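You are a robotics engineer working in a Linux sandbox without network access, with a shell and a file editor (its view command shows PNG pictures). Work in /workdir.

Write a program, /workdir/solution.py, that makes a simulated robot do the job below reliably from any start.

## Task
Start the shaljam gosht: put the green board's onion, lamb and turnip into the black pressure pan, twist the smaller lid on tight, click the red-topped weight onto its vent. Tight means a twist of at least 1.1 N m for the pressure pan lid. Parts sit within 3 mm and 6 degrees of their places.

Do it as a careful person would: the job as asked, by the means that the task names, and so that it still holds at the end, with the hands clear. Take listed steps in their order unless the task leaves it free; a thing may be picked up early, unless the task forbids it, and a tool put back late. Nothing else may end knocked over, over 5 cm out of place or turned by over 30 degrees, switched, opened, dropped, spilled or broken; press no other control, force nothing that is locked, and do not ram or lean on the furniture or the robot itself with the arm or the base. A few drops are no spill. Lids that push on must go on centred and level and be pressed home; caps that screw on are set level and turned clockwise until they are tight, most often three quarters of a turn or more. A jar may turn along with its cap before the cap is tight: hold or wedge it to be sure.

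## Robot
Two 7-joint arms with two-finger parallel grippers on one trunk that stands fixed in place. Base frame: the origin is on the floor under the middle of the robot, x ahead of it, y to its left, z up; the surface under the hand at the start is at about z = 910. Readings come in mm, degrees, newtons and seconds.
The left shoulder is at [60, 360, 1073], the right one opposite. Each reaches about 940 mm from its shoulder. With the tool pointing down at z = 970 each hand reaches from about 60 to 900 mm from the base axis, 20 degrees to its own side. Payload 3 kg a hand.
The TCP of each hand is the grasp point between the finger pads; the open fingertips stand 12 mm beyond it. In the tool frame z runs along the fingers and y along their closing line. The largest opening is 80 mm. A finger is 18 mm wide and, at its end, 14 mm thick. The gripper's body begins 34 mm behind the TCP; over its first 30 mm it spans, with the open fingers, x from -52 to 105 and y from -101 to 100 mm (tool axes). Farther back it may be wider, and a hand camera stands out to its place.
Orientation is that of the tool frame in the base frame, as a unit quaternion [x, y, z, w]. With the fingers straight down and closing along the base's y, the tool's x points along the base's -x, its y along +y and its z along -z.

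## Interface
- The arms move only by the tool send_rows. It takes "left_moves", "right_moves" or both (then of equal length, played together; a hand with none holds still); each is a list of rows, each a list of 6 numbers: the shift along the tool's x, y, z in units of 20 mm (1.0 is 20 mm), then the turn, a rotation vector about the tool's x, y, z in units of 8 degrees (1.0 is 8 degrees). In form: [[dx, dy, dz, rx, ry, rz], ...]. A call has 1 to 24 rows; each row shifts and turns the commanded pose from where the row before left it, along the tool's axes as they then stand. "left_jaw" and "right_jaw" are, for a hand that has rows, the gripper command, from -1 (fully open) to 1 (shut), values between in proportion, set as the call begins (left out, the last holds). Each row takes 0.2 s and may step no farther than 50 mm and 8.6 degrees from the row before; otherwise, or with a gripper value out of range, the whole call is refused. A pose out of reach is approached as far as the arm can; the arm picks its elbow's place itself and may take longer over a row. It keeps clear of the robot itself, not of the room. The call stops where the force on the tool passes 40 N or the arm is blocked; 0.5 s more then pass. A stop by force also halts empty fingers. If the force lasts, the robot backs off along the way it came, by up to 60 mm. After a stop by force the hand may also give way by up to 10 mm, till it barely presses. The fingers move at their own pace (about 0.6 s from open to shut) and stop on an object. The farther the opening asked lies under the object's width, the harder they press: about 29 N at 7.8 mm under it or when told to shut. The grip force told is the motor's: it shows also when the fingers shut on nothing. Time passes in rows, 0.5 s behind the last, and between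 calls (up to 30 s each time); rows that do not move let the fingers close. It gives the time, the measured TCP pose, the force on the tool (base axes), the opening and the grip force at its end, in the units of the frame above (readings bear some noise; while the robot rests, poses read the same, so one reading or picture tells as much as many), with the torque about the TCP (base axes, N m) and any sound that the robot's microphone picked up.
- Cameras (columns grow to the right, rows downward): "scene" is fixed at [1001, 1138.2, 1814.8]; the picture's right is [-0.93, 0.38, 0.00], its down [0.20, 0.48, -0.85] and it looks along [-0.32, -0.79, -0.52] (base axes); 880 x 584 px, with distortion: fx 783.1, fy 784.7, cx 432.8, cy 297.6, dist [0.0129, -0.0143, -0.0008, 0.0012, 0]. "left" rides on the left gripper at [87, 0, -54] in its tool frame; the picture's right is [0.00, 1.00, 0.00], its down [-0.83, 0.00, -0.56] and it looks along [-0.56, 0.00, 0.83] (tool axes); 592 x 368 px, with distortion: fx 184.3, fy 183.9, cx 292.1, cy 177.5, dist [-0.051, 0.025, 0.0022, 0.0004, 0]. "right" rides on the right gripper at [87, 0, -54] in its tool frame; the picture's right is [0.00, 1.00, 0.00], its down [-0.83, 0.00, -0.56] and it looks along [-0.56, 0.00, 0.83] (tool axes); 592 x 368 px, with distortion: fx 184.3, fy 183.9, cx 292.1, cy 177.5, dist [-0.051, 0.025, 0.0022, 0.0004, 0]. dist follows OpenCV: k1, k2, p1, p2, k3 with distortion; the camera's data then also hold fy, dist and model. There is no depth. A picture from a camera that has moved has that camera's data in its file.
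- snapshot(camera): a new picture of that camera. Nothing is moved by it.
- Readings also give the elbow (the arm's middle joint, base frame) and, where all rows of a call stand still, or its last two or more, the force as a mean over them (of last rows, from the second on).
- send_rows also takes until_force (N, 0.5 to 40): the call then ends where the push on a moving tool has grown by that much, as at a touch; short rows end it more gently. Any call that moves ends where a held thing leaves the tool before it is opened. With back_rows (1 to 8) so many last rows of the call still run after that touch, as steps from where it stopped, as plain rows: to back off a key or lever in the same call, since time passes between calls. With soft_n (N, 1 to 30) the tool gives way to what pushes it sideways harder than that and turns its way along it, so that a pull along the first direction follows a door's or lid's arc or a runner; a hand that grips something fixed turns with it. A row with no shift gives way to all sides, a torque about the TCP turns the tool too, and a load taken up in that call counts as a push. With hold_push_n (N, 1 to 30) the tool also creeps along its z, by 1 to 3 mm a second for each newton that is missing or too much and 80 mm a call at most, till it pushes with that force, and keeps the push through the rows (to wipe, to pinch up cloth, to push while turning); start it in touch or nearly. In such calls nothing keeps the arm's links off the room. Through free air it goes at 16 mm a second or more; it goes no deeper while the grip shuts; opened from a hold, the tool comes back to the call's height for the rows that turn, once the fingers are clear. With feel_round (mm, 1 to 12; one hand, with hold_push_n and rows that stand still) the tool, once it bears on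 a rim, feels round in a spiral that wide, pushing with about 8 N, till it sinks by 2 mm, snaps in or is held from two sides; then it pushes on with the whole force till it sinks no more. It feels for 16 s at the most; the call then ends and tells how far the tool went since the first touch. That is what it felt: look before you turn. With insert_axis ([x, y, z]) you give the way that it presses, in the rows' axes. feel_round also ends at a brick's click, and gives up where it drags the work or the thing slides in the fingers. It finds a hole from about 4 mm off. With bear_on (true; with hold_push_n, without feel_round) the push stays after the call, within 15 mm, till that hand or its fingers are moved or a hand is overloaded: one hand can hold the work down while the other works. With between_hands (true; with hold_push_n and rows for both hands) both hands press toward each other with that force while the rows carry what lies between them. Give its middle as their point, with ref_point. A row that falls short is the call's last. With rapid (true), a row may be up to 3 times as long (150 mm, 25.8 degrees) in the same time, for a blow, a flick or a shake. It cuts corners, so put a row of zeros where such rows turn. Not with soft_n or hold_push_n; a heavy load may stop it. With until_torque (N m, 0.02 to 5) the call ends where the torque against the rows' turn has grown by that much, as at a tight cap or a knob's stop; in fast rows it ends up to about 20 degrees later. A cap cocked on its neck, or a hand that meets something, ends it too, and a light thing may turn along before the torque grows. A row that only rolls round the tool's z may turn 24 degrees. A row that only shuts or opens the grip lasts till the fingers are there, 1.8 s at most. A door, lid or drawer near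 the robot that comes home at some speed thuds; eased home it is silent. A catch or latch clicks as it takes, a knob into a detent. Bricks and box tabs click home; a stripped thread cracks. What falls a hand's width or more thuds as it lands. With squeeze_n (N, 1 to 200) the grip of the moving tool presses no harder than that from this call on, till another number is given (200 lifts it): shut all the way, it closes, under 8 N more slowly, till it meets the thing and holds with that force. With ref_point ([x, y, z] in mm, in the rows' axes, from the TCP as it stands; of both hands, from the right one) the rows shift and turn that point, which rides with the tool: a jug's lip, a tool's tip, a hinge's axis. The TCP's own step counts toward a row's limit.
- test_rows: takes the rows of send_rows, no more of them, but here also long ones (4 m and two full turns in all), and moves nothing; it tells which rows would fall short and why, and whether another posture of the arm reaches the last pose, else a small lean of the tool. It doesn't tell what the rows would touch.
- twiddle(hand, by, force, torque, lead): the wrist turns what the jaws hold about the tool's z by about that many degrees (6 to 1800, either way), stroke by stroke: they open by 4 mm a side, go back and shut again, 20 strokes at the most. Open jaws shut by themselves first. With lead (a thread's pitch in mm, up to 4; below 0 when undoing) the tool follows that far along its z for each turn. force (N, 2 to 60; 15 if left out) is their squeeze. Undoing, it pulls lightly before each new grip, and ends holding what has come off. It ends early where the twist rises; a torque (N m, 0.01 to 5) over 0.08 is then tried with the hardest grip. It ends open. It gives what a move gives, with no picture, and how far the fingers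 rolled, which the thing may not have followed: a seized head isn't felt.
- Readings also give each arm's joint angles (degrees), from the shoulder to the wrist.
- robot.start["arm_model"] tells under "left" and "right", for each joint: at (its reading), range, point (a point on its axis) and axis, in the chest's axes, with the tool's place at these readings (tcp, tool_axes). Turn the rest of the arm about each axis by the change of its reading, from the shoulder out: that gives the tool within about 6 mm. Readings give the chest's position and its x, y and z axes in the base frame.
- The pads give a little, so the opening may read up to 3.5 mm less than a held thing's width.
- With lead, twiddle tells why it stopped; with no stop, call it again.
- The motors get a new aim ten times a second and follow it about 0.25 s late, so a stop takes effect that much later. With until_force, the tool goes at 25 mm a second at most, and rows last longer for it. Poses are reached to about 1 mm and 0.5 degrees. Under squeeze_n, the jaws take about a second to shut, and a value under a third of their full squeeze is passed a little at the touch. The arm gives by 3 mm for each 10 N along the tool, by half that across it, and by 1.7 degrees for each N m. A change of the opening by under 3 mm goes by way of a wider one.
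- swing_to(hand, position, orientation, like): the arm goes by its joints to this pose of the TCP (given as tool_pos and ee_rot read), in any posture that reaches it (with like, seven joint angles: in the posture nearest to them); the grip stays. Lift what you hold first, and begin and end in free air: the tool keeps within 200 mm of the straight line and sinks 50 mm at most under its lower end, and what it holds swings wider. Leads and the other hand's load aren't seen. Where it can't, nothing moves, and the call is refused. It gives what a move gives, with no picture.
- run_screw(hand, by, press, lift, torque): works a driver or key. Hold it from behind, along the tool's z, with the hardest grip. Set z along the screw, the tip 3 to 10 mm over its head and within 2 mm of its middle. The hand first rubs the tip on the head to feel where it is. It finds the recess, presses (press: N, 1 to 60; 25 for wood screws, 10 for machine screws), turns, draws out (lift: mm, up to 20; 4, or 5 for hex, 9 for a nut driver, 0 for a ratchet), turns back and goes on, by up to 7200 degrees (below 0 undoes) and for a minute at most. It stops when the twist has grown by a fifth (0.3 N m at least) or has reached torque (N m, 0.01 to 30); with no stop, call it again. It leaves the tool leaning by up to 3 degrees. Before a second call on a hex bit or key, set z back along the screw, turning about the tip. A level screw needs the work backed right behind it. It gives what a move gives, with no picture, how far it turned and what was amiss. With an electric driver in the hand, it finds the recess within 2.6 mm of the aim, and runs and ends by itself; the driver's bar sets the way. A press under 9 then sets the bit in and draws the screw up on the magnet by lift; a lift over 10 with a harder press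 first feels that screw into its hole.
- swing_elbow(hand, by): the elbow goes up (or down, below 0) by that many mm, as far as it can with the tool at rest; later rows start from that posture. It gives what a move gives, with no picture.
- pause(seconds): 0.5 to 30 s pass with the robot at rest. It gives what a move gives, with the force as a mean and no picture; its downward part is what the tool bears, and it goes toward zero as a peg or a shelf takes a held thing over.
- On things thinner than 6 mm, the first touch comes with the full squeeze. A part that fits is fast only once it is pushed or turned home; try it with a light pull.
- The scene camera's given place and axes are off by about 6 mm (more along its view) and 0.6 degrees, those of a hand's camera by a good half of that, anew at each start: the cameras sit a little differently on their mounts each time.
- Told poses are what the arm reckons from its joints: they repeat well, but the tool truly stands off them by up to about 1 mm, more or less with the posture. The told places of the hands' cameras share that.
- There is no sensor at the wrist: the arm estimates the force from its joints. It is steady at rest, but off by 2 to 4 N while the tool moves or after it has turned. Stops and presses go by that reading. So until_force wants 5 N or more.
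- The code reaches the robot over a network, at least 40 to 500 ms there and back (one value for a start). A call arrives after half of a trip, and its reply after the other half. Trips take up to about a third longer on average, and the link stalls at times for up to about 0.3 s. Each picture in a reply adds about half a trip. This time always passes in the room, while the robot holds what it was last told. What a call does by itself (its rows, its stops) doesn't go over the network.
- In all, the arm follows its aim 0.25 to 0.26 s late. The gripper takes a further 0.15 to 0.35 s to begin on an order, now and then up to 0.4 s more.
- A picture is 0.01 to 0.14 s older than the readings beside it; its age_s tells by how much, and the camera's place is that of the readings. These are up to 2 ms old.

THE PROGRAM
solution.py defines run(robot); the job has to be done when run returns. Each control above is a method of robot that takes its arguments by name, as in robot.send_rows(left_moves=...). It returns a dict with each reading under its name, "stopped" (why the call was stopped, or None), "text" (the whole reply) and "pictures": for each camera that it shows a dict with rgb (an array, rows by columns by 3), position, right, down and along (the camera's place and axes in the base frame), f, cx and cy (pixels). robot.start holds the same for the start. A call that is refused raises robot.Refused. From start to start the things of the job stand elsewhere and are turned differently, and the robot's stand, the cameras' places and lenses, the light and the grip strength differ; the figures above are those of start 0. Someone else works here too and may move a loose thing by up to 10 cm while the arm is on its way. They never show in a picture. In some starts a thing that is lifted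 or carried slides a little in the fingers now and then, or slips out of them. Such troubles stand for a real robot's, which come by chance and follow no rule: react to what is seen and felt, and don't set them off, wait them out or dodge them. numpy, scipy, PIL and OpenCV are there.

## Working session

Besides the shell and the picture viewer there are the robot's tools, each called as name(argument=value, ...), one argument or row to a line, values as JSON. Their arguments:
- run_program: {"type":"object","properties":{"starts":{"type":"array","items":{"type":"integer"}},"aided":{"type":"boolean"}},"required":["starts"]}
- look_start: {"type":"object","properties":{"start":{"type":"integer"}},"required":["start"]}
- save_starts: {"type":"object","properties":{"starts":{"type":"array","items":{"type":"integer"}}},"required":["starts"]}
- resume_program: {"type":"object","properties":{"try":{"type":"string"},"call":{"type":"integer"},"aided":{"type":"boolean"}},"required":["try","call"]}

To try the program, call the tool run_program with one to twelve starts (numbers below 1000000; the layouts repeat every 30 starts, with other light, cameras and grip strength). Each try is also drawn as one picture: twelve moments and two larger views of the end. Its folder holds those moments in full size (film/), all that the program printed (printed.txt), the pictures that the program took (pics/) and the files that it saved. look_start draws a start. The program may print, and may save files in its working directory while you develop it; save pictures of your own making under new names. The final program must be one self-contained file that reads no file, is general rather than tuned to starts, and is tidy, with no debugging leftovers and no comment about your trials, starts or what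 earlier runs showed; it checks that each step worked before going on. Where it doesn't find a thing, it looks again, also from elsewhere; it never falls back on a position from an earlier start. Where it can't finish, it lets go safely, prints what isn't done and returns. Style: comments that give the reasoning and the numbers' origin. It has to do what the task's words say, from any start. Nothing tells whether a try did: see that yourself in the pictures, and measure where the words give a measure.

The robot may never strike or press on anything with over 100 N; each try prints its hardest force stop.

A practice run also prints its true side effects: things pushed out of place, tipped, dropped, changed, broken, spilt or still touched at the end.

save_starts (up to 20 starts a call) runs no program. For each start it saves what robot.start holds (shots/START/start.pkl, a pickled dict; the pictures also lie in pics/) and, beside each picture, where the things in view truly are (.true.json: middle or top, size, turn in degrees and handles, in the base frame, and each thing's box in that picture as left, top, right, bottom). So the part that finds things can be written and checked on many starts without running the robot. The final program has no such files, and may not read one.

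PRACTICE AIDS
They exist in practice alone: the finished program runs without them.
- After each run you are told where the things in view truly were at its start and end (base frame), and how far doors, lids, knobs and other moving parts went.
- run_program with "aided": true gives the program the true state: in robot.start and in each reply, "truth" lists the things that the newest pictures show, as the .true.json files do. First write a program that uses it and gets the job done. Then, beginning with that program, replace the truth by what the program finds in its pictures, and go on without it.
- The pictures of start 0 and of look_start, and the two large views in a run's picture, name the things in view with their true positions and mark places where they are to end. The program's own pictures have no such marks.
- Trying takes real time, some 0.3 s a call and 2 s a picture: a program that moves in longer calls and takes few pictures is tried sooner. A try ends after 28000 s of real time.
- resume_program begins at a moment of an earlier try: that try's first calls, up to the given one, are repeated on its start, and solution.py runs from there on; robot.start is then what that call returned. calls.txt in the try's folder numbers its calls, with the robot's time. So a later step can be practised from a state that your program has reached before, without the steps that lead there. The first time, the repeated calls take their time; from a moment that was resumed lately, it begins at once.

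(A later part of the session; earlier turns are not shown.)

run_program(
  starts=[300,301,303,307,308,311,313,314,316,319],
  aided=false,
)

```text
start 300: the program ran to its end; ended at 700 s after 305 calls; force stops 0; side effects: none; picture: runs/023_start300/film.png
truly, at the start (base frame, mm): black pressure pan middle [517.0, -99.0, 958.0], turned 87.0 degrees; onion wedge middle [426.0, 332.0, 932.0], turned -58.0 degrees; onion wedge middle [552.0, 308.0, 932.0], turned 8.0 degrees; onion wedge middle [610.0, 141.0, 928.0], turned -140.0 degrees; lamb morsel middle [486.0, 351.0, 932.0], turned 16.0 degrees; lamb morsel middle [408.0, 62.0, 923.0], turned -130.0 degrees; lamb morsel middle [375.0, 252.0, 924.0], turned 49.0 degrees; lamb morsel middle [495.0, 121.0, 932.0], turned -85.0 degrees; turnip cube middle [370.0, 351.0, 922.0], turned -178.0 degrees; turnip cube middle [557.0, 253.0, 931.0], turned -97.0 degrees; turnip cube middle [557.0, 187.0, 930.0], turned -82.0 degrees; turnip cube middle [382.0, -24.0, 922.0], turned -167.0 degrees; pressure pan lid middle [485.0, -409.0, 937.0], turned 130.0 degrees; vent weight middle [378.0, -125.0, 926.0], turned -162.0 degrees; green prep board middle [495.0, 220.0, 914.0], turned -90.0 degrees; onion end middle [684.0, 305.0, 929.0], turned 29.0 degrees
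truly, at the end (base frame, mm): black pressure pan middle [513.0, -99.0, 958.0], turned 87.0 degrees; lamb morsel middle [465.0, -116.0, 928.0], turned -12.0 degrees; lamb morsel middle [461.0, -82.0, 928.0], turned -58.0 degrees; lamb morsel middle [488.0, -139.0, 928.0], turned -116.0 degrees; turnip cube middle [520.0, -149.0, 927.0], turned 103.0 degrees; turnip cube middle [527.0, -99.0, 927.0], turned -93.0 degrees; turnip cube middle [489.0, -94.0, 928.0], turned -99.0 degrees; turnip cube middle [552.0, -144.0, 928.0], turned 44.0 degrees; pressure pan lid middle [513.0, -99.0, 1020.0], turned 87.0 degrees; vent weight middle [458.0, -96.0, 1037.0], turned -161.0 degrees; front left knob middle [660.0, -400.0, 930.0], turned to 0.0 degrees (shut 0.0, open 240.0); green prep board middle [495.0, 220.0, 914.0], turned -90.0 degrees; back left knob middle [660.0, -510.0, 930.0], turned to 0.0 degrees (shut 0.0, open 240.0); onion end middle [684.0, 305.0, 929.0], turned 29.0 degrees; scrap bowl middle [705.0, 305.0, 944.0], turned -90.0 degrees; onion end middle [705.0, 281.0, 930.0], turned -90.0 degrees
truly, parts that move: front left knob turns from 0 (shut) to 240 (open) degrees: 0 at the start, 0 to 0 on the way, 0 at the end; back left knob turns from 0 (shut) to 240 (open) degrees: 0 at the start, 0 to 0 on the way, 0 at the end; whistle weight slides from 0 (shut) to 6 (open) mm: -0 at the start, -0 to -0 on the way, -0 at the end; top pan unit pan drawer slides from 0 (shut) to 475 (open) mm: 0 at the start, 0 to 0 on the way, 0 at the end; oven mode dial turns from 0 (shut) to 270 (open) degrees: 0 at the start, 0 to 0 on the way, 0 at the end
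11 of 11 pieces were let go in the pan.
Looking again: stopped in row 8 (right hand): the held thing left the tool; the commanded pose is now the measured one
The lid is tight: it took a twist of 2.1 N m.
The weight is on its vent.

start 301: the program ran to its end; ended at 552 s after 279 calls; force stops 0; side effects: none; picture: runs/023_start301/film.png
truly, at the start (base frame, mm): black pressure pan middle [559.0, -96.0, 958.0], turned -86.0 degrees; onion wedge middle [447.0, 334.0, 932.0], turned -143.0 degrees; onion wedge middle [652.0, 47.0, 923.0], turned -176.0 degrees; onion wedge middle [663.0, 186.0, 928.0], turned 57.0 degrees; lamb morsel middle [482.0, 281.0, 932.0], turned 152.0 degrees; lamb morsel middle [640.0, 316.0, 932.0], turned 76.0 degrees; lamb morsel middle [464.0, 201.0, 933.0], turned -25.0 degrees; lamb morsel middle [549.0, 116.0, 932.0], turned -84.0 degrees; turnip cube middle [540.0, 314.0, 931.0], turned 106.0 degrees; turnip cube middle [608.0, 248.0, 931.0], turned -95.0 degrees; turnip cube middle [610.0, 183.0, 930.0], turned -81.0 degrees; turnip cube middle [547.0, 189.0, 931.0], turned 92.0 degrees; pressure pan lid middle [546.0, -394.0, 937.0], turned -7.0 degrees; vent weight middle [426.0, -122.0, 926.0], turned -3.0 degrees; green prep board middle [547.0, 214.0, 914.0], turned -89.0 degrees; onion end middle [734.0, 305.0, 929.0], turned 29.0 degrees
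truly, at the end (base frame, mm): black pressure pan middle [557.0, -97.0, 958.0], turned -86.0 degrees; onion wedge middle [537.0, -74.0, 928.0], turned -134.0 degrees; lamb morsel middle [512.0, -140.0, 928.0], turned -45.0 degrees; lamb morsel middle [498.0, -105.0, 927.0], turned -43.0 degrees; turnip cube middle [561.0, -147.0, 928.0], turned 1.0 degrees; turnip cube middle [590.0, -124.0, 927.0], turned -120.0 degrees; turnip cube middle [554.0, -106.0, 928.0], turned -84.0 degrees; turnip cube middle [555.0, -139.0, 953.0], turned 21.0 degrees; pressure pan lid middle [557.0, -97.0, 1020.0], turned 94.0 degrees; vent weight middle [502.0, -100.0, 1037.0], turned -4.0 degrees; green prep board middle [547.0, 214.0, 914.0], turned -89.0 degrees; front left knob middle [710.0, -400.0, 930.0], turned to 0.0 degrees (shut 0.0, open 240.0); back left knob middle [710.0, -510.0, 930.0], turned to 0.0 degrees (shut 0.0, open 240.0); onion end middle [734.0, 305.0, 929.0], turned 29.0 degrees; scrap bowl middle [755.0, 305.0, 944.0], turned -90.0 degrees; oven mode dial middle [393.0, -530.0, 816.0], turned to 0.0 degrees (shut 0.0, open 270.0)
truly, parts that move: whistle weight slides from 0 (shut) to 6 (open) mm: -0 at the start, -0 to -0 on the way, -0 at the end; front left knob turns from 0 (shut) to 240 (open) degrees: 0 at the start, 0 to 0 on the way, 0 at the end; back left knob turns from 0 (shut) to 240 (open) degrees: 0 at the start, 0 to 0 on the way, 0 at the end; top pan unit pan drawer slides from 0 (shut) to 475 (open) mm: 0 at the start, 0 to 0 on the way, 0 at the end; oven mode dial turns from 0 (shut) to 270 (open) degrees: 0 at the start, 0 to 0 on the way, 0 at the end
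11 of 11 pieces were let go in the pan.
The lid is tight: it took a twist of 1.8 N m.
The weight is on its vent.

start 303: the program ran to its end; ended at 537 s after 276 calls; force stops 0; side effects: none; picture: runs/023_start303/film.png
truly, at the start (base frame, mm): black pressure pan middle [550.0, -75.0, 958.0], turned -90.0 degrees; onion wedge middle [416.0, 320.0, 923.0], turned 179.0 degrees; onion wedge middle [659.0, 180.0, 928.0], turned -35.0 degrees; onion wedge middle [552.0, 239.0, 932.0], turned -59.0 degrees; lamb morsel middle [463.0, 303.0, 932.0], turned -2.0 degrees; lamb morsel middle [430.0, 205.0, 927.0], turned 99.0 degrees; lamb morsel middle [504.0, 182.0, 933.0], turned 173.0 degrees; lamb morsel middle [420.0, 44.0, 923.0], turned 178.0 degrees; turnip cube middle [530.0, 356.0, 931.0], turned 30.0 degrees; turnip cube middle [607.0, 253.0, 931.0], turned -97.0 degrees; turnip cube middle [607.0, 187.0, 930.0], turned -82.0 degrees; turnip cube middle [483.0, 54.0, 924.0], turned 2.0 degrees; pressure pan lid middle [567.0, -399.0, 937.0], turned -17.0 degrees; vent weight middle [568.0, -242.0, 926.0], turned 123.0 degrees; green prep board middle [545.0, 220.0, 914.0], turned -90.0 degrees; onion end middle [734.0, 305.0, 929.0], turned 29.0 degrees
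truly, at the end (base frame, mm): black pressure pan middle [548.0, -75.0, 958.0], turned -90.0 degrees; onion wedge middle [595.0, -76.0, 928.0], turned 174.0 degrees; lamb morsel middle [506.0, -126.0, 927.0], turned 5.0 degrees; lamb morsel middle [481.0, -45.0, 927.0], turned -80.0 degrees; lamb morsel middle [555.0, -102.0, 927.0], turned 135.0 degrees; lamb morsel middle [509.0, -69.0, 926.0], turned 176.0 degrees; turnip cube middle [601.0, -125.0, 928.0], turned 39.0 degrees; turnip cube middle [564.0, -71.0, 927.0], turned -117.0 degrees; turnip cube middle [542.0, -53.0, 935.0], turned -91.0 degrees; turnip cube middle [559.0, -141.0, 926.0], turned -4.0 degrees; pressure pan lid middle [548.0, -75.0, 1020.0], turned -90.0 degrees; vent weight middle [603.0, -75.0, 1037.0], turned 106.0 degrees; green prep board middle [545.0, 220.0, 914.0], turned -90.0 degrees; front left knob middle [710.0, -400.0, 930.0], turned to 0.0 degrees (shut 0.0, open 240.0); back left knob middle [710.0, -510.0, 930.0], turned to 0.0 degrees (shut 0.0, open 240.0); onion end middle [734.0, 305.0, 929.0], turned 29.0 degrees
truly, parts that move: front left knob turns from 0 (shut) to 240 (open) degrees: 0 at the start, 0 to 0 on the way, 0 at the end; whistle weight slides from 0 (shut) to 6 (open) mm: -0 at the start, -0 to -0 on the way, -0 at the end; back left knob turns from 0 (shut) to 240 (open) degrees: 0 at the start, 0 to 0 on the way, 0 at the end; top pan unit pan drawer slides from 0 (shut) to 475 (open) mm: 0 at the start, 0 to 0 on the way, 0 at the end
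11 of 11 pieces were let go in the pan.
The lid is tight: it took a twist of 1.9 N m.
The weight is on its vent.

start 307: the program ran to its end; ended at 575 s after 287 calls; force stops 0; side effects: none; picture: runs/023_start307/film.png
truly, at the start (base frame, mm): black pressure pan middle [453.0, -14.0, 958.0], turned -94.0 degrees; onion wedge middle [329.0, 211.0, 928.0], turned 40.0 degrees; onion wedge middle [366.0, 278.0, 932.0], turned -145.0 degrees; onion wedge middle [559.0, 205.0, 929.0], turned -32.0 degrees; lamb morsel middle [359.0, 398.0, 932.0], turned 0.0 degrees; lamb morsel middle [555.0, 148.0, 929.0], turned -9.0 degrees; lamb morsel middle [445.0, 238.0, 933.0], turned -100.0 degrees; lamb morsel middle [445.0, 171.0, 932.0], turned -85.0 degrees; turnip cube middle [556.0, 390.0, 928.0], turned -83.0 degrees; turnip cube middle [507.0, 303.0, 931.0], turned -97.0 degrees; turnip cube middle [507.0, 237.0, 930.0], turned -82.0 degrees; turnip cube middle [450.0, 357.0, 931.0], turned -71.0 degrees; pressure pan lid middle [438.0, -322.0, 937.0], turned 34.0 degrees; vent weight middle [315.0, 13.0, 926.0], turned 74.0 degrees; scrap bowl middle [655.0, 355.0, 944.0], turned -90.0 degrees; onion end middle [634.0, 355.0, 929.0], turned 29.0 degrees
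truly, at the end (base frame, mm): black pressure pan middle [450.0, -13.0, 958.0], turned -94.0 degrees; onion wedge middle [503.0, -18.0, 928.0], turned -11.0 degrees; lamb morsel middle [432.0, 2.0, 928.0], turned 116.0 degrees; lamb morsel middle [426.0, -48.0, 928.0], turned -127.0 degrees; lamb morsel middle [406.0, -27.0, 929.0], turned -163.0 degrees; lamb morsel middle [391.0, 9.0, 928.0], turned -21.0 degrees; turnip cube middle [451.0, -6.0, 954.0], turned -107.0 degrees; turnip cube middle [490.0, -51.0, 928.0], turned -123.0 degrees; turnip cube middle [463.0, -12.0, 926.0], turned -79.0 degrees; turnip cube middle [458.0, -58.0, 927.0], turned -83.0 degrees; pressure pan lid middle [450.0, -13.0, 1020.0], turned 86.0 degrees; vent weight middle [396.0, -9.0, 1037.0], turned 70.0 degrees; back left knob middle [610.0, -460.0, 930.0], turned to 0.0 degrees (shut 0.0, open 240.0); front left knob middle [610.0, -350.0, 930.0], turned to 0.0 degrees (shut 0.0, open 240.0); green prep board middle [443.0, 262.0, 914.0], turned -91.0 degrees; onion end middle [634.0, 355.0, 929.0], turned 29.0 degrees
truly, parts that move: whistle weight slides from 0 (shut) to 6 (open) mm: -0 at the start, -0 to -0 on the way, -0 at the end; front left knob turns from 0 (shut) to 240 (open) degrees: 0 at the start, 0 to 0 on the way, 0 at the end; back left knob turns from 0 (shut) to 240 (open) degrees: 0 at the start, 0 to 0 on the way, 0 at the end; top pan unit pan drawer slides from 0 (shut) to 475 (open) mm: 0 at the start, 0 to 0 on the way, 0 at the end
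11 of 11 pieces were let go in the pan.
The lid is tight: it took a twist of 2.0 N m.
The weight is on its vent.

start 308: the program ran to its end; ended at 573 s after 288 calls; force stops 0; side effects: none; picture: runs/023_start308/film.png
truly, at the start (base frame, mm): black pressure pan middle [600.0, 25.0, 958.0], turned -90.0 degrees; onion wedge middle [475.0, 177.0, 923.0], turned 76.0 degrees; onion wedge middle [602.0, 275.0, 932.0], turned -71.0 degrees; onion wedge middle [465.0, 235.0, 923.0], turned -84.0 degrees; lamb morsel middle [574.0, 459.0, 932.0], turned -153.0 degrees; lamb morsel middle [512.0, 315.0, 932.0], turned -83.0 degrees; lamb morsel middle [531.0, 187.0, 933.0], turned 98.0 degrees; lamb morsel middle [595.0, 221.0, 932.0], turned -85.0 degrees; turnip cube middle [658.0, 437.0, 931.0], turned -146.0 degrees; turnip cube middle [657.0, 353.0, 931.0], turned -97.0 degrees; turnip cube middle [657.0, 287.0, 930.0], turned -82.0 degrees; turnip cube middle [712.0, 187.0, 926.0], turned -62.0 degrees; pressure pan lid middle [555.0, -262.0, 937.0], turned 147.0 degrees; vent weight middle [470.0, -29.0, 926.0], turned 138.0 degrees; front left knob middle [760.0, -300.0, 930.0], turned to 0.0 degrees (shut 0.0, open 240.0); green prep board middle [595.0, 320.0, 914.0], turned -90.0 degrees
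truly, at the end (base frame, mm): black pressure pan middle [598.0, 25.0, 958.0], turned -91.0 degrees; lamb morsel middle [552.0, 12.0, 928.0], turned -178.0 degrees; lamb morsel middle [551.0, 44.0, 929.0], turned 163.0 degrees; lamb morsel middle [573.0, -15.0, 928.0], turned -118.0 degrees; turnip cube middle [619.0, 12.0, 927.0], turned -173.0 degrees; turnip cube middle [645.0, -20.0, 928.0], turned -108.0 degrees; turnip cube middle [606.0, -22.0, 926.0], turned -173.0 degrees; turnip cube middle [581.0, 38.0, 927.0], turned -27.0 degrees; pressure pan lid middle [598.0, 25.0, 1020.0], turned 88.0 degrees; vent weight middle [543.0, 27.0, 1037.0], turned 137.0 degrees; green prep board middle [595.0, 320.0, 914.0], turned -90.0 degrees; oven mode dial middle [443.0, -430.0, 816.0], turned to 0.0 degrees (shut 0.0, open 270.0); back left knob middle [760.0, -410.0, 930.0], turned to 0.0 degrees (shut 0.0, open 240.0); front left knob middle [760.0, -300.0, 930.0], turned to 0.0 degrees (shut 0.0, open 240.0); onion end middle [784.0, 405.0, 929.0], turned 29.0 degrees; scrap bowl middle [805.0, 405.0, 944.0], turned -90.0 degrees
truly, parts that move: front left knob turns from 0 (shut) to 240 (open) degrees: 0 at the start, 0 to 0 on the way, 0 at the end; whistle weight slides from 0 (shut) to 6 (open) mm: -0 at the start, -0 to -0 on the way, -0 at the end; back left knob turns from 0 (shut) to 240 (open) degrees: 0 at the start, 0 to 0 on the way, 0 at the end; oven mode dial turns from 0 (shut) to 270 (open) degrees: 0 at the start, 0 to 0 on the way, 0 at the end; top pan unit pan drawer slides from 0 (shut) to 475 (open) mm: 0 at the start, 0 to 0 on the way, 0 at the end
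11 of 11 pieces were let go in the pan.
The lid is tight: it took a twist of 1.7 N m.
The weight is on its vent.

start 311: the program ran to its end; ended at 630 s after 278 calls; force stops 0; side effects: none; picture: runs/023_start311/film.png
truly, at the start (base frame, mm): black pressure pan middle [633.0, -75.0, 958.0], turned -92.0 degrees; onion wedge middle [503.0, 170.0, 932.0], turned 34.0 degrees; onion wedge middle [718.0, 335.0, 923.0], turned -76.0 degrees; onion wedge middle [528.0, 106.0, 932.0], turned 179.0 degrees; lamb morsel middle [567.0, 341.0, 932.0], turned 112.0 degrees; lamb morsel middle [505.0, 351.0, 932.0], turned -118.0 degrees; lamb morsel middle [472.0, 29.0, 924.0], turned -103.0 degrees; lamb morsel middle [595.0, 121.0, 932.0], turned -85.0 degrees; turnip cube middle [511.0, 278.0, 931.0], turned -159.0 degrees; turnip cube middle [657.0, 253.0, 931.0], turned -97.0 degrees; turnip cube middle [657.0, 187.0, 930.0], turned -82.0 degrees; turnip cube middle [709.0, 129.0, 927.0], turned -70.0 degrees; pressure pan lid middle [607.0, -320.0, 937.0], turned 89.0 degrees; vent weight middle [493.0, -133.0, 926.0], turned -69.0 degrees; green prep board middle [595.0, 220.0, 914.0], turned -90.0 degrees; scrap bowl middle [805.0, 305.0, 944.0], turned -90.0 degrees
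truly, at the end (base frame, mm): black pressure pan middle [633.0, -75.0, 958.0], turned -92.0 degrees; onion wedge middle [681.0, -75.0, 928.0], turned 1.0 degrees; onion wedge middle [605.0, -61.0, 933.0], turned -117.0 degrees; lamb morsel middle [594.0, -98.0, 927.0], turned -177.0 degrees; lamb morsel middle [577.0, -46.0, 927.0], turned 84.0 degrees; lamb morsel middle [563.0, -89.0, 928.0], turned -75.0 degrees; turnip cube middle [618.0, -125.0, 927.0], turned -137.0 degrees; turnip cube middle [640.0, -99.0, 929.0], turned -98.0 degrees; turnip cube middle [685.0, -113.0, 926.0], turned -2.0 degrees; turnip cube middle [641.0, -65.0, 928.0], turned -175.0 degrees; pressure pan lid middle [633.0, -75.0, 1020.0], turned 88.0 degrees; vent weight middle [578.0, -73.0, 1037.0], turned -68.0 degrees; green prep board middle [595.0, 220.0, 914.0], turned -90.0 degrees; front left knob middle [760.0, -400.0, 930.0], turned to 0.0 degrees (shut 0.0, open 240.0); oven mode dial middle [443.0, -530.0, 816.0], turned to 0.0 degrees (shut 0.0, open 270.0); back left knob middle [760.0, -510.0, 930.0], turned to 0.0 degrees (shut 0.0, open 240.0)
truly, parts that move: front left knob turns from 0 (shut) to 240 (open) degrees: 0 at the start, 0 to 0 on the way, 0 at the end; whistle weight slides from 0 (shut) to 6 (open) mm: -0 at the start, -0 to -0 on the way, -0 at the end; back left knob turns from 0 (shut) to 240 (open) degrees: 0 at the start, 0 to 0 on the way, 0 at the end; oven mode dial turns from 0 (shut) to 270 (open) degrees: 0 at the start, 0 to 0 on the way, 0 at the end; top pan unit pan drawer slides from 0 (shut) to 475 (open) mm: 0 at the start, 0 to 0 on the way, 0 at the end
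11 of 11 pieces were let go in the pan.
The lid is tight: it took a twist of 1.7 N m.
The weight is on its vent.

start 313: the program ran to its end; ended at 508 s after 274 calls; force stops 0; side effects: none; picture: runs/023_start313/film.png
truly, at the start (base frame, mm): black pressure pan middle [500.0, 25.0, 958.0], turned -90.0 degrees; onion wedge middle [428.0, 201.0, 932.0], turned 85.0 degrees; onion wedge middle [374.0, 403.0, 923.0], turned -6.0 degrees; onion wedge middle [371.0, 166.0, 923.0], turned -40.0 degrees; lamb morsel middle [412.0, 301.0, 932.0], turned -164.0 degrees; lamb morsel middle [597.0, 242.0, 932.0], turned -11.0 degrees; lamb morsel middle [495.0, 445.0, 933.0], turned -86.0 degrees; lamb morsel middle [499.0, 238.0, 932.0], turned -84.0 degrees; turnip cube middle [591.0, 452.0, 931.0], turned -155.0 degrees; turnip cube middle [560.0, 371.0, 931.0], turned -96.0 degrees; turnip cube middle [560.0, 305.0, 930.0], turned -81.0 degrees; turnip cube middle [424.0, 391.0, 931.0], turned 172.0 degrees; pressure pan lid middle [457.0, -309.0, 937.0], turned 70.0 degrees; vent weight middle [370.0, 80.0, 926.0], turned -33.0 degrees; front left knob middle [660.0, -300.0, 930.0], turned to 0.0 degrees (shut 0.0, open 240.0); whistle weight middle [795.0, 0.0, 973.0], slid to -0.0 (shut 0.0, open 6.0)
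truly, at the end (base frame, mm): black pressure pan middle [498.0, 25.0, 958.0], turned -91.0 degrees; onion wedge middle [529.0, 22.0, 928.0], turned -3.0 degrees; lamb morsel middle [457.0, 35.0, 928.0], turned 156.0 degrees; lamb morsel middle [534.0, -37.0, 928.0], turned -180.0 degrees; lamb morsel middle [451.0, -26.0, 926.0], turned 159.0 degrees; lamb morsel middle [500.0, -13.0, 926.0], turned -64.0 degrees; turnip cube middle [488.0, 49.0, 952.0], turned -138.0 degrees; turnip cube middle [494.0, 25.0, 928.0], turned -92.0 degrees; turnip cube middle [526.0, -7.0, 941.0], turned 109.0 degrees; pressure pan lid middle [498.0, 25.0, 1020.0], turned 89.0 degrees; vent weight middle [443.0, 26.0, 1037.0], turned -35.0 degrees; green prep board middle [498.0, 337.0, 914.0], turned -89.0 degrees; back left knob middle [660.0, -410.0, 930.0], turned to 0.0 degrees (shut 0.0, open 240.0); onion end middle [684.0, 405.0, 929.0], turned 29.0 degrees; front left knob middle [660.0, -300.0, 930.0], turned to 0.0 degrees (shut 0.0, open 240.0); scrap bowl middle [705.0, 405.0, 944.0], turned -90.0 degrees
truly, parts that move: front left knob turns from 0 (shut) to 240 (open) degrees: 0 at the start, 0 to 0 on the way, 0 at the end; whistle weight slides from 0 (shut) to 6 (open) mm: -0 at the start, -0 to -0 on the way, -0 at the end; back left knob turns from 0 (shut) to 240 (open) degrees: 0 at the start, 0 to 0 on the way, 0 at the end; top pan unit pan drawer slides from 0 (shut) to 475 (open) mm: 0 at the start, 0 to 0 on the way, 0 at the end
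11 of 11 pieces were let go in the pan.
The lid is tight: it took a twist of 1.8 N m.
The weight is on its vent.

start 314: the program ran to its end; ended at 518 s after 289 calls; force stops 0; side effects: none; picture: runs/023_start314/film.png
truly, at the start (base frame, mm): black pressure pan middle [574.0, -109.0, 958.0], turned -89.0 degrees; onion wedge middle [536.0, 284.0, 932.0], turned 120.0 degrees; onion wedge middle [460.0, 241.0, 932.0], turned 101.0 degrees; onion wedge middle [633.0, 336.0, 932.0], turned -179.0 degrees; lamb morsel middle [481.0, 115.0, 932.0], turned 166.0 degrees; lamb morsel middle [535.0, 339.0, 932.0], turned 99.0 degrees; lamb morsel middle [421.0, 139.0, 924.0], turned 138.0 degrees; lamb morsel middle [554.0, 139.0, 932.0], turned -82.0 degrees; turnip cube middle [427.0, 350.0, 927.0], turned -8.0 degrees; turnip cube middle [609.0, 273.0, 931.0], turned -94.0 degrees; turnip cube middle [612.0, 208.0, 930.0], turned -79.0 degrees; turnip cube middle [670.0, 143.0, 926.0], turned -7.0 degrees; pressure pan lid middle [562.0, -373.0, 937.0], turned 10.0 degrees; vent weight middle [433.0, -171.0, 926.0], turned -89.0 degrees; green prep board middle [549.0, 237.0, 914.0], turned -87.0 degrees; whistle weight middle [845.0, -100.0, 973.0], slid to -0.0 (shut 0.0, open 6.0)
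truly, at the end (base frame, mm): black pressure pan middle [574.0, -108.0, 958.0], turned -89.0 degrees; lamb morsel middle [530.0, -93.0, 928.0], turned 171.0 degrees; lamb morsel middle [530.0, -125.0, 928.0], turned 16.0 degrees; lamb morsel middle [550.0, -150.0, 928.0], turned -120.0 degrees; turnip cube middle [584.0, -170.0, 927.0], turned -76.0 degrees; turnip cube middle [619.0, -141.0, 927.0], turned -131.0 degrees; turnip cube middle [594.0, -123.0, 928.0], turned -113.0 degrees; turnip cube middle [565.0, -91.0, 955.0], turned 12.0 degrees; pressure pan lid middle [574.0, -108.0, 1020.0], turned 91.0 degrees; vent weight middle [519.0, -110.0, 1037.0], turned -86.0 degrees; green prep board middle [549.0, 237.0, 914.0], turned -87.0 degrees; front left knob middle [710.0, -400.0, 930.0], turned to 0.0 degrees (shut 0.0, open 240.0); back left knob middle [710.0, -510.0, 930.0], turned to 0.0 degrees (shut 0.0, open 240.0); onion end middle [734.0, 305.0, 929.0], turned 29.0 degrees; scrap bowl middle [755.0, 305.0, 944.0], turned -90.0 degrees; oven mode dial middle [393.0, -530.0, 816.0], turned to 0.0 degrees (shut 0.0, open 270.0)
truly, parts that move: whistle weight slides from 0 (shut) to 6 (open) mm: -0 at the start, -0 to -0 on the way, -0 at the end; front left knob turns from 0 (shut) to 240 (open) degrees: 0 at the start, 0 to 0 on the way, 0 at the end; back left knob turns from 0 (shut) to 240 (open) degrees: 0 at the start, 0 to 0 on the way, 0 at the end; top pan unit pan drawer slides from 0 (shut) to 475 (open) mm: 0 at the start, 0 to 0 on the way, 0 at the end; oven mode dial turns from 0 (shut) to 270 (open) degrees: 0 at the start, 0 to 0 on the way, 0 at the end
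11 of 11 pieces were let go in the pan.
The lid is tight: it took a twist of 2.1 N m.
The weight is on its vent.

start 316: the program ran to its end; ended at 537 s after 284 calls; force stops 0; side effects: none; picture: runs/023_start316/film.png
truly, at the start (base frame, mm): black pressure pan middle [480.0, 38.0, 958.0], turned -90.0 degrees; onion wedge middle [562.0, 266.0, 923.0], turned 79.0 degrees; onion wedge middle [575.0, 439.0, 923.0], turned 102.0 degrees; onion wedge middle [526.0, 217.0, 932.0], turned -138.0 degrees; lamb morsel middle [445.0, 419.0, 932.0], turned -82.0 degrees; lamb morsel middle [432.0, 325.0, 932.0], turned -73.0 degrees; lamb morsel middle [437.0, 270.0, 933.0], turned 89.0 degrees; lamb morsel middle [445.0, 221.0, 932.0], turned -85.0 degrees; turnip cube middle [378.0, 422.0, 931.0], turned 117.0 degrees; turnip cube middle [507.0, 353.0, 931.0], turned -97.0 degrees; turnip cube middle [507.0, 287.0, 930.0], turned -82.0 degrees; turnip cube middle [331.0, 219.0, 927.0], turned -55.0 degrees; pressure pan lid middle [423.0, -244.0, 937.0], turned -41.0 degrees; vent weight middle [340.0, 88.0, 926.0], turned 23.0 degrees; whistle weight middle [745.0, 0.0, 973.0], slid to -0.0 (shut 0.0, open 6.0); scrap bowl middle [655.0, 405.0, 944.0], turned -90.0 degrees
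truly, at the end (base frame, mm): black pressure pan middle [480.0, 39.0, 958.0], turned -91.0 degrees; onion wedge middle [464.0, 53.0, 932.0], turned 82.0 degrees; lamb morsel middle [435.0, 25.0, 928.0], turned -150.0 degrees; lamb morsel middle [433.0, 60.0, 928.0], turned -23.0 degrees; turnip cube middle [490.0, -11.0, 927.0], turned 108.0 degrees; turnip cube middle [517.0, 8.0, 927.0], turned -135.0 degrees; turnip cube middle [498.0, 40.0, 926.0], turned -88.0 degrees; turnip cube middle [457.0, -4.0, 927.0], turned -119.0 degrees; pressure pan lid middle [480.0, 39.0, 1020.0], turned -91.0 degrees; vent weight middle [535.0, 38.0, 1037.0], turned 25.0 degrees; green prep board middle [445.0, 320.0, 914.0], turned -90.0 degrees; back left knob middle [610.0, -410.0, 930.0], turned to 0.0 degrees (shut 0.0, open 240.0); onion end middle [634.0, 404.0, 928.0], turned 30.0 degrees; scrap bowl middle [655.0, 404.0, 944.0], turned -89.0 degrees; front left knob middle [610.0, -300.0, 930.0], turned to 0.0 degrees (shut 0.0, open 240.0); onion end middle [655.0, 427.0, 930.0], turned -11.0 degrees
truly, parts that move: whistle weight slides from 0 (shut) to 6 (open) mm: -0 at the start, -0 to -0 on the way, -0 at the end; front left knob turns from 0 (shut) to 240 (open) degrees: 0 at the start, 0 to 0 on the way, 0 at the end; back left knob turns from 0 (shut) to 240 (open) degrees: 0 at the start, 0 to 0 on the way, 0 at the end; top pan unit pan drawer slides from 0 (shut) to 475 (open) mm: 0 at the start, 0 to 0 on the way, 0 at the end
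11 of 11 pieces were let go in the pan.
The lid is tight: it took a twist of 1.9 N m.
The weight is on its vent.

start 319: the program ran to its end; ended at 588 s after 292 calls; force stops 0; side effects: none; picture: runs/023_start319/film.png
truly, at the start (base frame, mm): black pressure pan middle [600.0, -25.0, 958.0], turned -90.0 degrees; onion wedge middle [533.0, 336.0, 932.0], turned -87.0 degrees; onion wedge middle [483.0, 299.0, 929.0], turned 53.0 degrees; onion wedge middle [528.0, 104.0, 924.0], turned 102.0 degrees; lamb morsel middle [574.0, 388.0, 932.0], turned 146.0 degrees; lamb morsel middle [475.0, 222.0, 923.0], turned 80.0 degrees; lamb morsel middle [479.0, 357.0, 929.0], turned 166.0 degrees; lamb morsel middle [595.0, 171.0, 932.0], turned -85.0 degrees; turnip cube middle [657.0, 369.0, 931.0], turned -102.0 degrees; turnip cube middle [657.0, 303.0, 931.0], turned -97.0 degrees; turnip cube middle [657.0, 237.0, 930.0], turned -82.0 degrees; turnip cube middle [673.0, 140.0, 931.0], turned 25.0 degrees; pressure pan lid middle [587.0, -329.0, 937.0], turned -168.0 degrees; vent weight middle [555.0, -180.0, 926.0], turned 79.0 degrees; green prep board middle [595.0, 270.0, 914.0], turned -90.0 degrees; front left knob middle [760.0, -350.0, 930.0], turned to 0.0 degrees (shut 0.0, open 240.0)
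truly, at the end (base frame, mm): black pressure pan middle [657.0, -31.0, 958.0], turned -91.0 degrees; onion wedge middle [719.0, -40.0, 928.0], turned 24.0 degrees; onion wedge middle [665.0, -80.0, 929.0], turned 96.0 degrees; lamb morsel middle [597.0, -72.0, 928.0], turned 110.0 degrees; lamb morsel middle [600.0, -6.0, 928.0], turned -52.0 degrees; lamb morsel middle [631.0, -33.0, 926.0], turned 18.0 degrees; lamb morsel middle [632.0, -73.0, 928.0], turned -118.0 degrees; turnip cube middle [670.0, -31.0, 927.0], turned -107.0 degrees; turnip cube middle [694.0, -64.0, 926.0], turned -49.0 degrees; turnip cube middle [639.0, 1.0, 928.0], turned 15.0 degrees; pressure pan lid middle [657.0, -31.0, 1020.0], turned -92.0 degrees; vent weight middle [712.0, -33.0, 1037.0], turned 77.0 degrees; green prep board middle [595.0, 270.0, 914.0], turned -90.0 degrees; oven mode dial middle [443.0, -480.0, 816.0], turned to 0.0 degrees (shut 0.0, open 270.0); back left knob middle [760.0, -460.0, 930.0], turned to 0.0 degrees (shut 0.0, open 240.0); front left knob middle [760.0, -350.0, 930.0], turned to 0.0 degrees (shut 0.0, open 240.0)
truly, parts that move: front left knob turns from 0 (shut) to 240 (open) degrees: 0 at the start, 0 to 0 on the way, 0 at the end; whistle weight slides from 0 (shut) to 6 (open) mm: -0 at the start, -0 to -0 on the way, -0 at the end; back left knob turns from 0 (shut) to 240 (open) degrees: 0 at the start, 0 to 0 on the way, 0 at the end; oven mode dial turns from 0 (shut) to 270 (open) degrees: 0 at the start, 0 to 0 on the way, 0 at the end
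11 of 11 pieces were let go in the pan.
The lid is tight: it took a twist of 1.9 N m.
The weight is on its vent.
```

```bash
cd /workdir && ls runs/023_start300 runs/023_start300/film; ls runs/023_start300/pics | grep png | wc -l; ls runs/023_start300/pics | grep png | tail -42 | tr '\n' ' '; grep -n "left the tool" -B3 -A3 runs/023_start300/calls.txt | cut -c1-200; sed -n 236,240p runs/023_start300/calls.txt | cut -c1-200
```

```text
runs/023_start300:
calls.txt
film
film.png
pics
printed.txt
solution.py

runs/023_start300/film:
00_0s.png
01_32s.png
02_77s.png
03_109s.png
04_138s.png
05_178s.png
06_221s.png
07_283s.png
08_355s.png
09_469s.png
10_579s.png
11_700s.png
73
128_left.png 134_left.png 139_left.png 146_left.png 152_left.png 157_left.png 162_left.png 167_left.png 173_left.png 180_left.png 185_left.png 191_left.png 196_left.png 202_left.png 207_left.png 212_left.png 217_left.png 223_left.png 225_right.png 227_right.png 229_right.png 231_right.png 233_right.png 236_right.png 240_left.png 242_left.png 244_left.png 246_left.png 249_left.png 255_right.png 258_right.png 263_right.png 268_right.png 279_right.png 282_right.png 289_right.png 296_right.png 330_right.png 332_right.png 335_right.png 339_right.png 348_right.png 236 545.5 s send_rows
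237 550.0 s send_rows
238 550.5 s snapshot
239 554.8 s send_rows
240 557.9 s send_rows
```

```bash
cd /workdir && cat > chk.py <<'E'
import sys,glob,cv2,numpy as np
ims=[]
for d in sorted(glob.glob('runs/'+sys.argv[1])):
    L=sorted(glob.glob(d+'/pics/*_left.png')); R=sorted(glob.glob(d+'/pics/*_right.png'))
    a=cv2.imread(L[-3])[:250,90:500]; b=cv2.imread(R[-1])[:250,180:410]
    im=np.hstack([a,b]); im=(255*(im/255.)**.7).astype(np.uint8); cv2.putText(im,d[-3:],(4,20),0,.7,(0,255,255),2); ims.append(im)
while len(ims)%2: ims.append(ims[0]*0)
cv2.imwrite('tmp.png',np.vstack([np.hstack(ims[i:i+2]) for i in range(0,len(ims),2)]))
E
python chk.py '023*'
```

```text
(no output)
```

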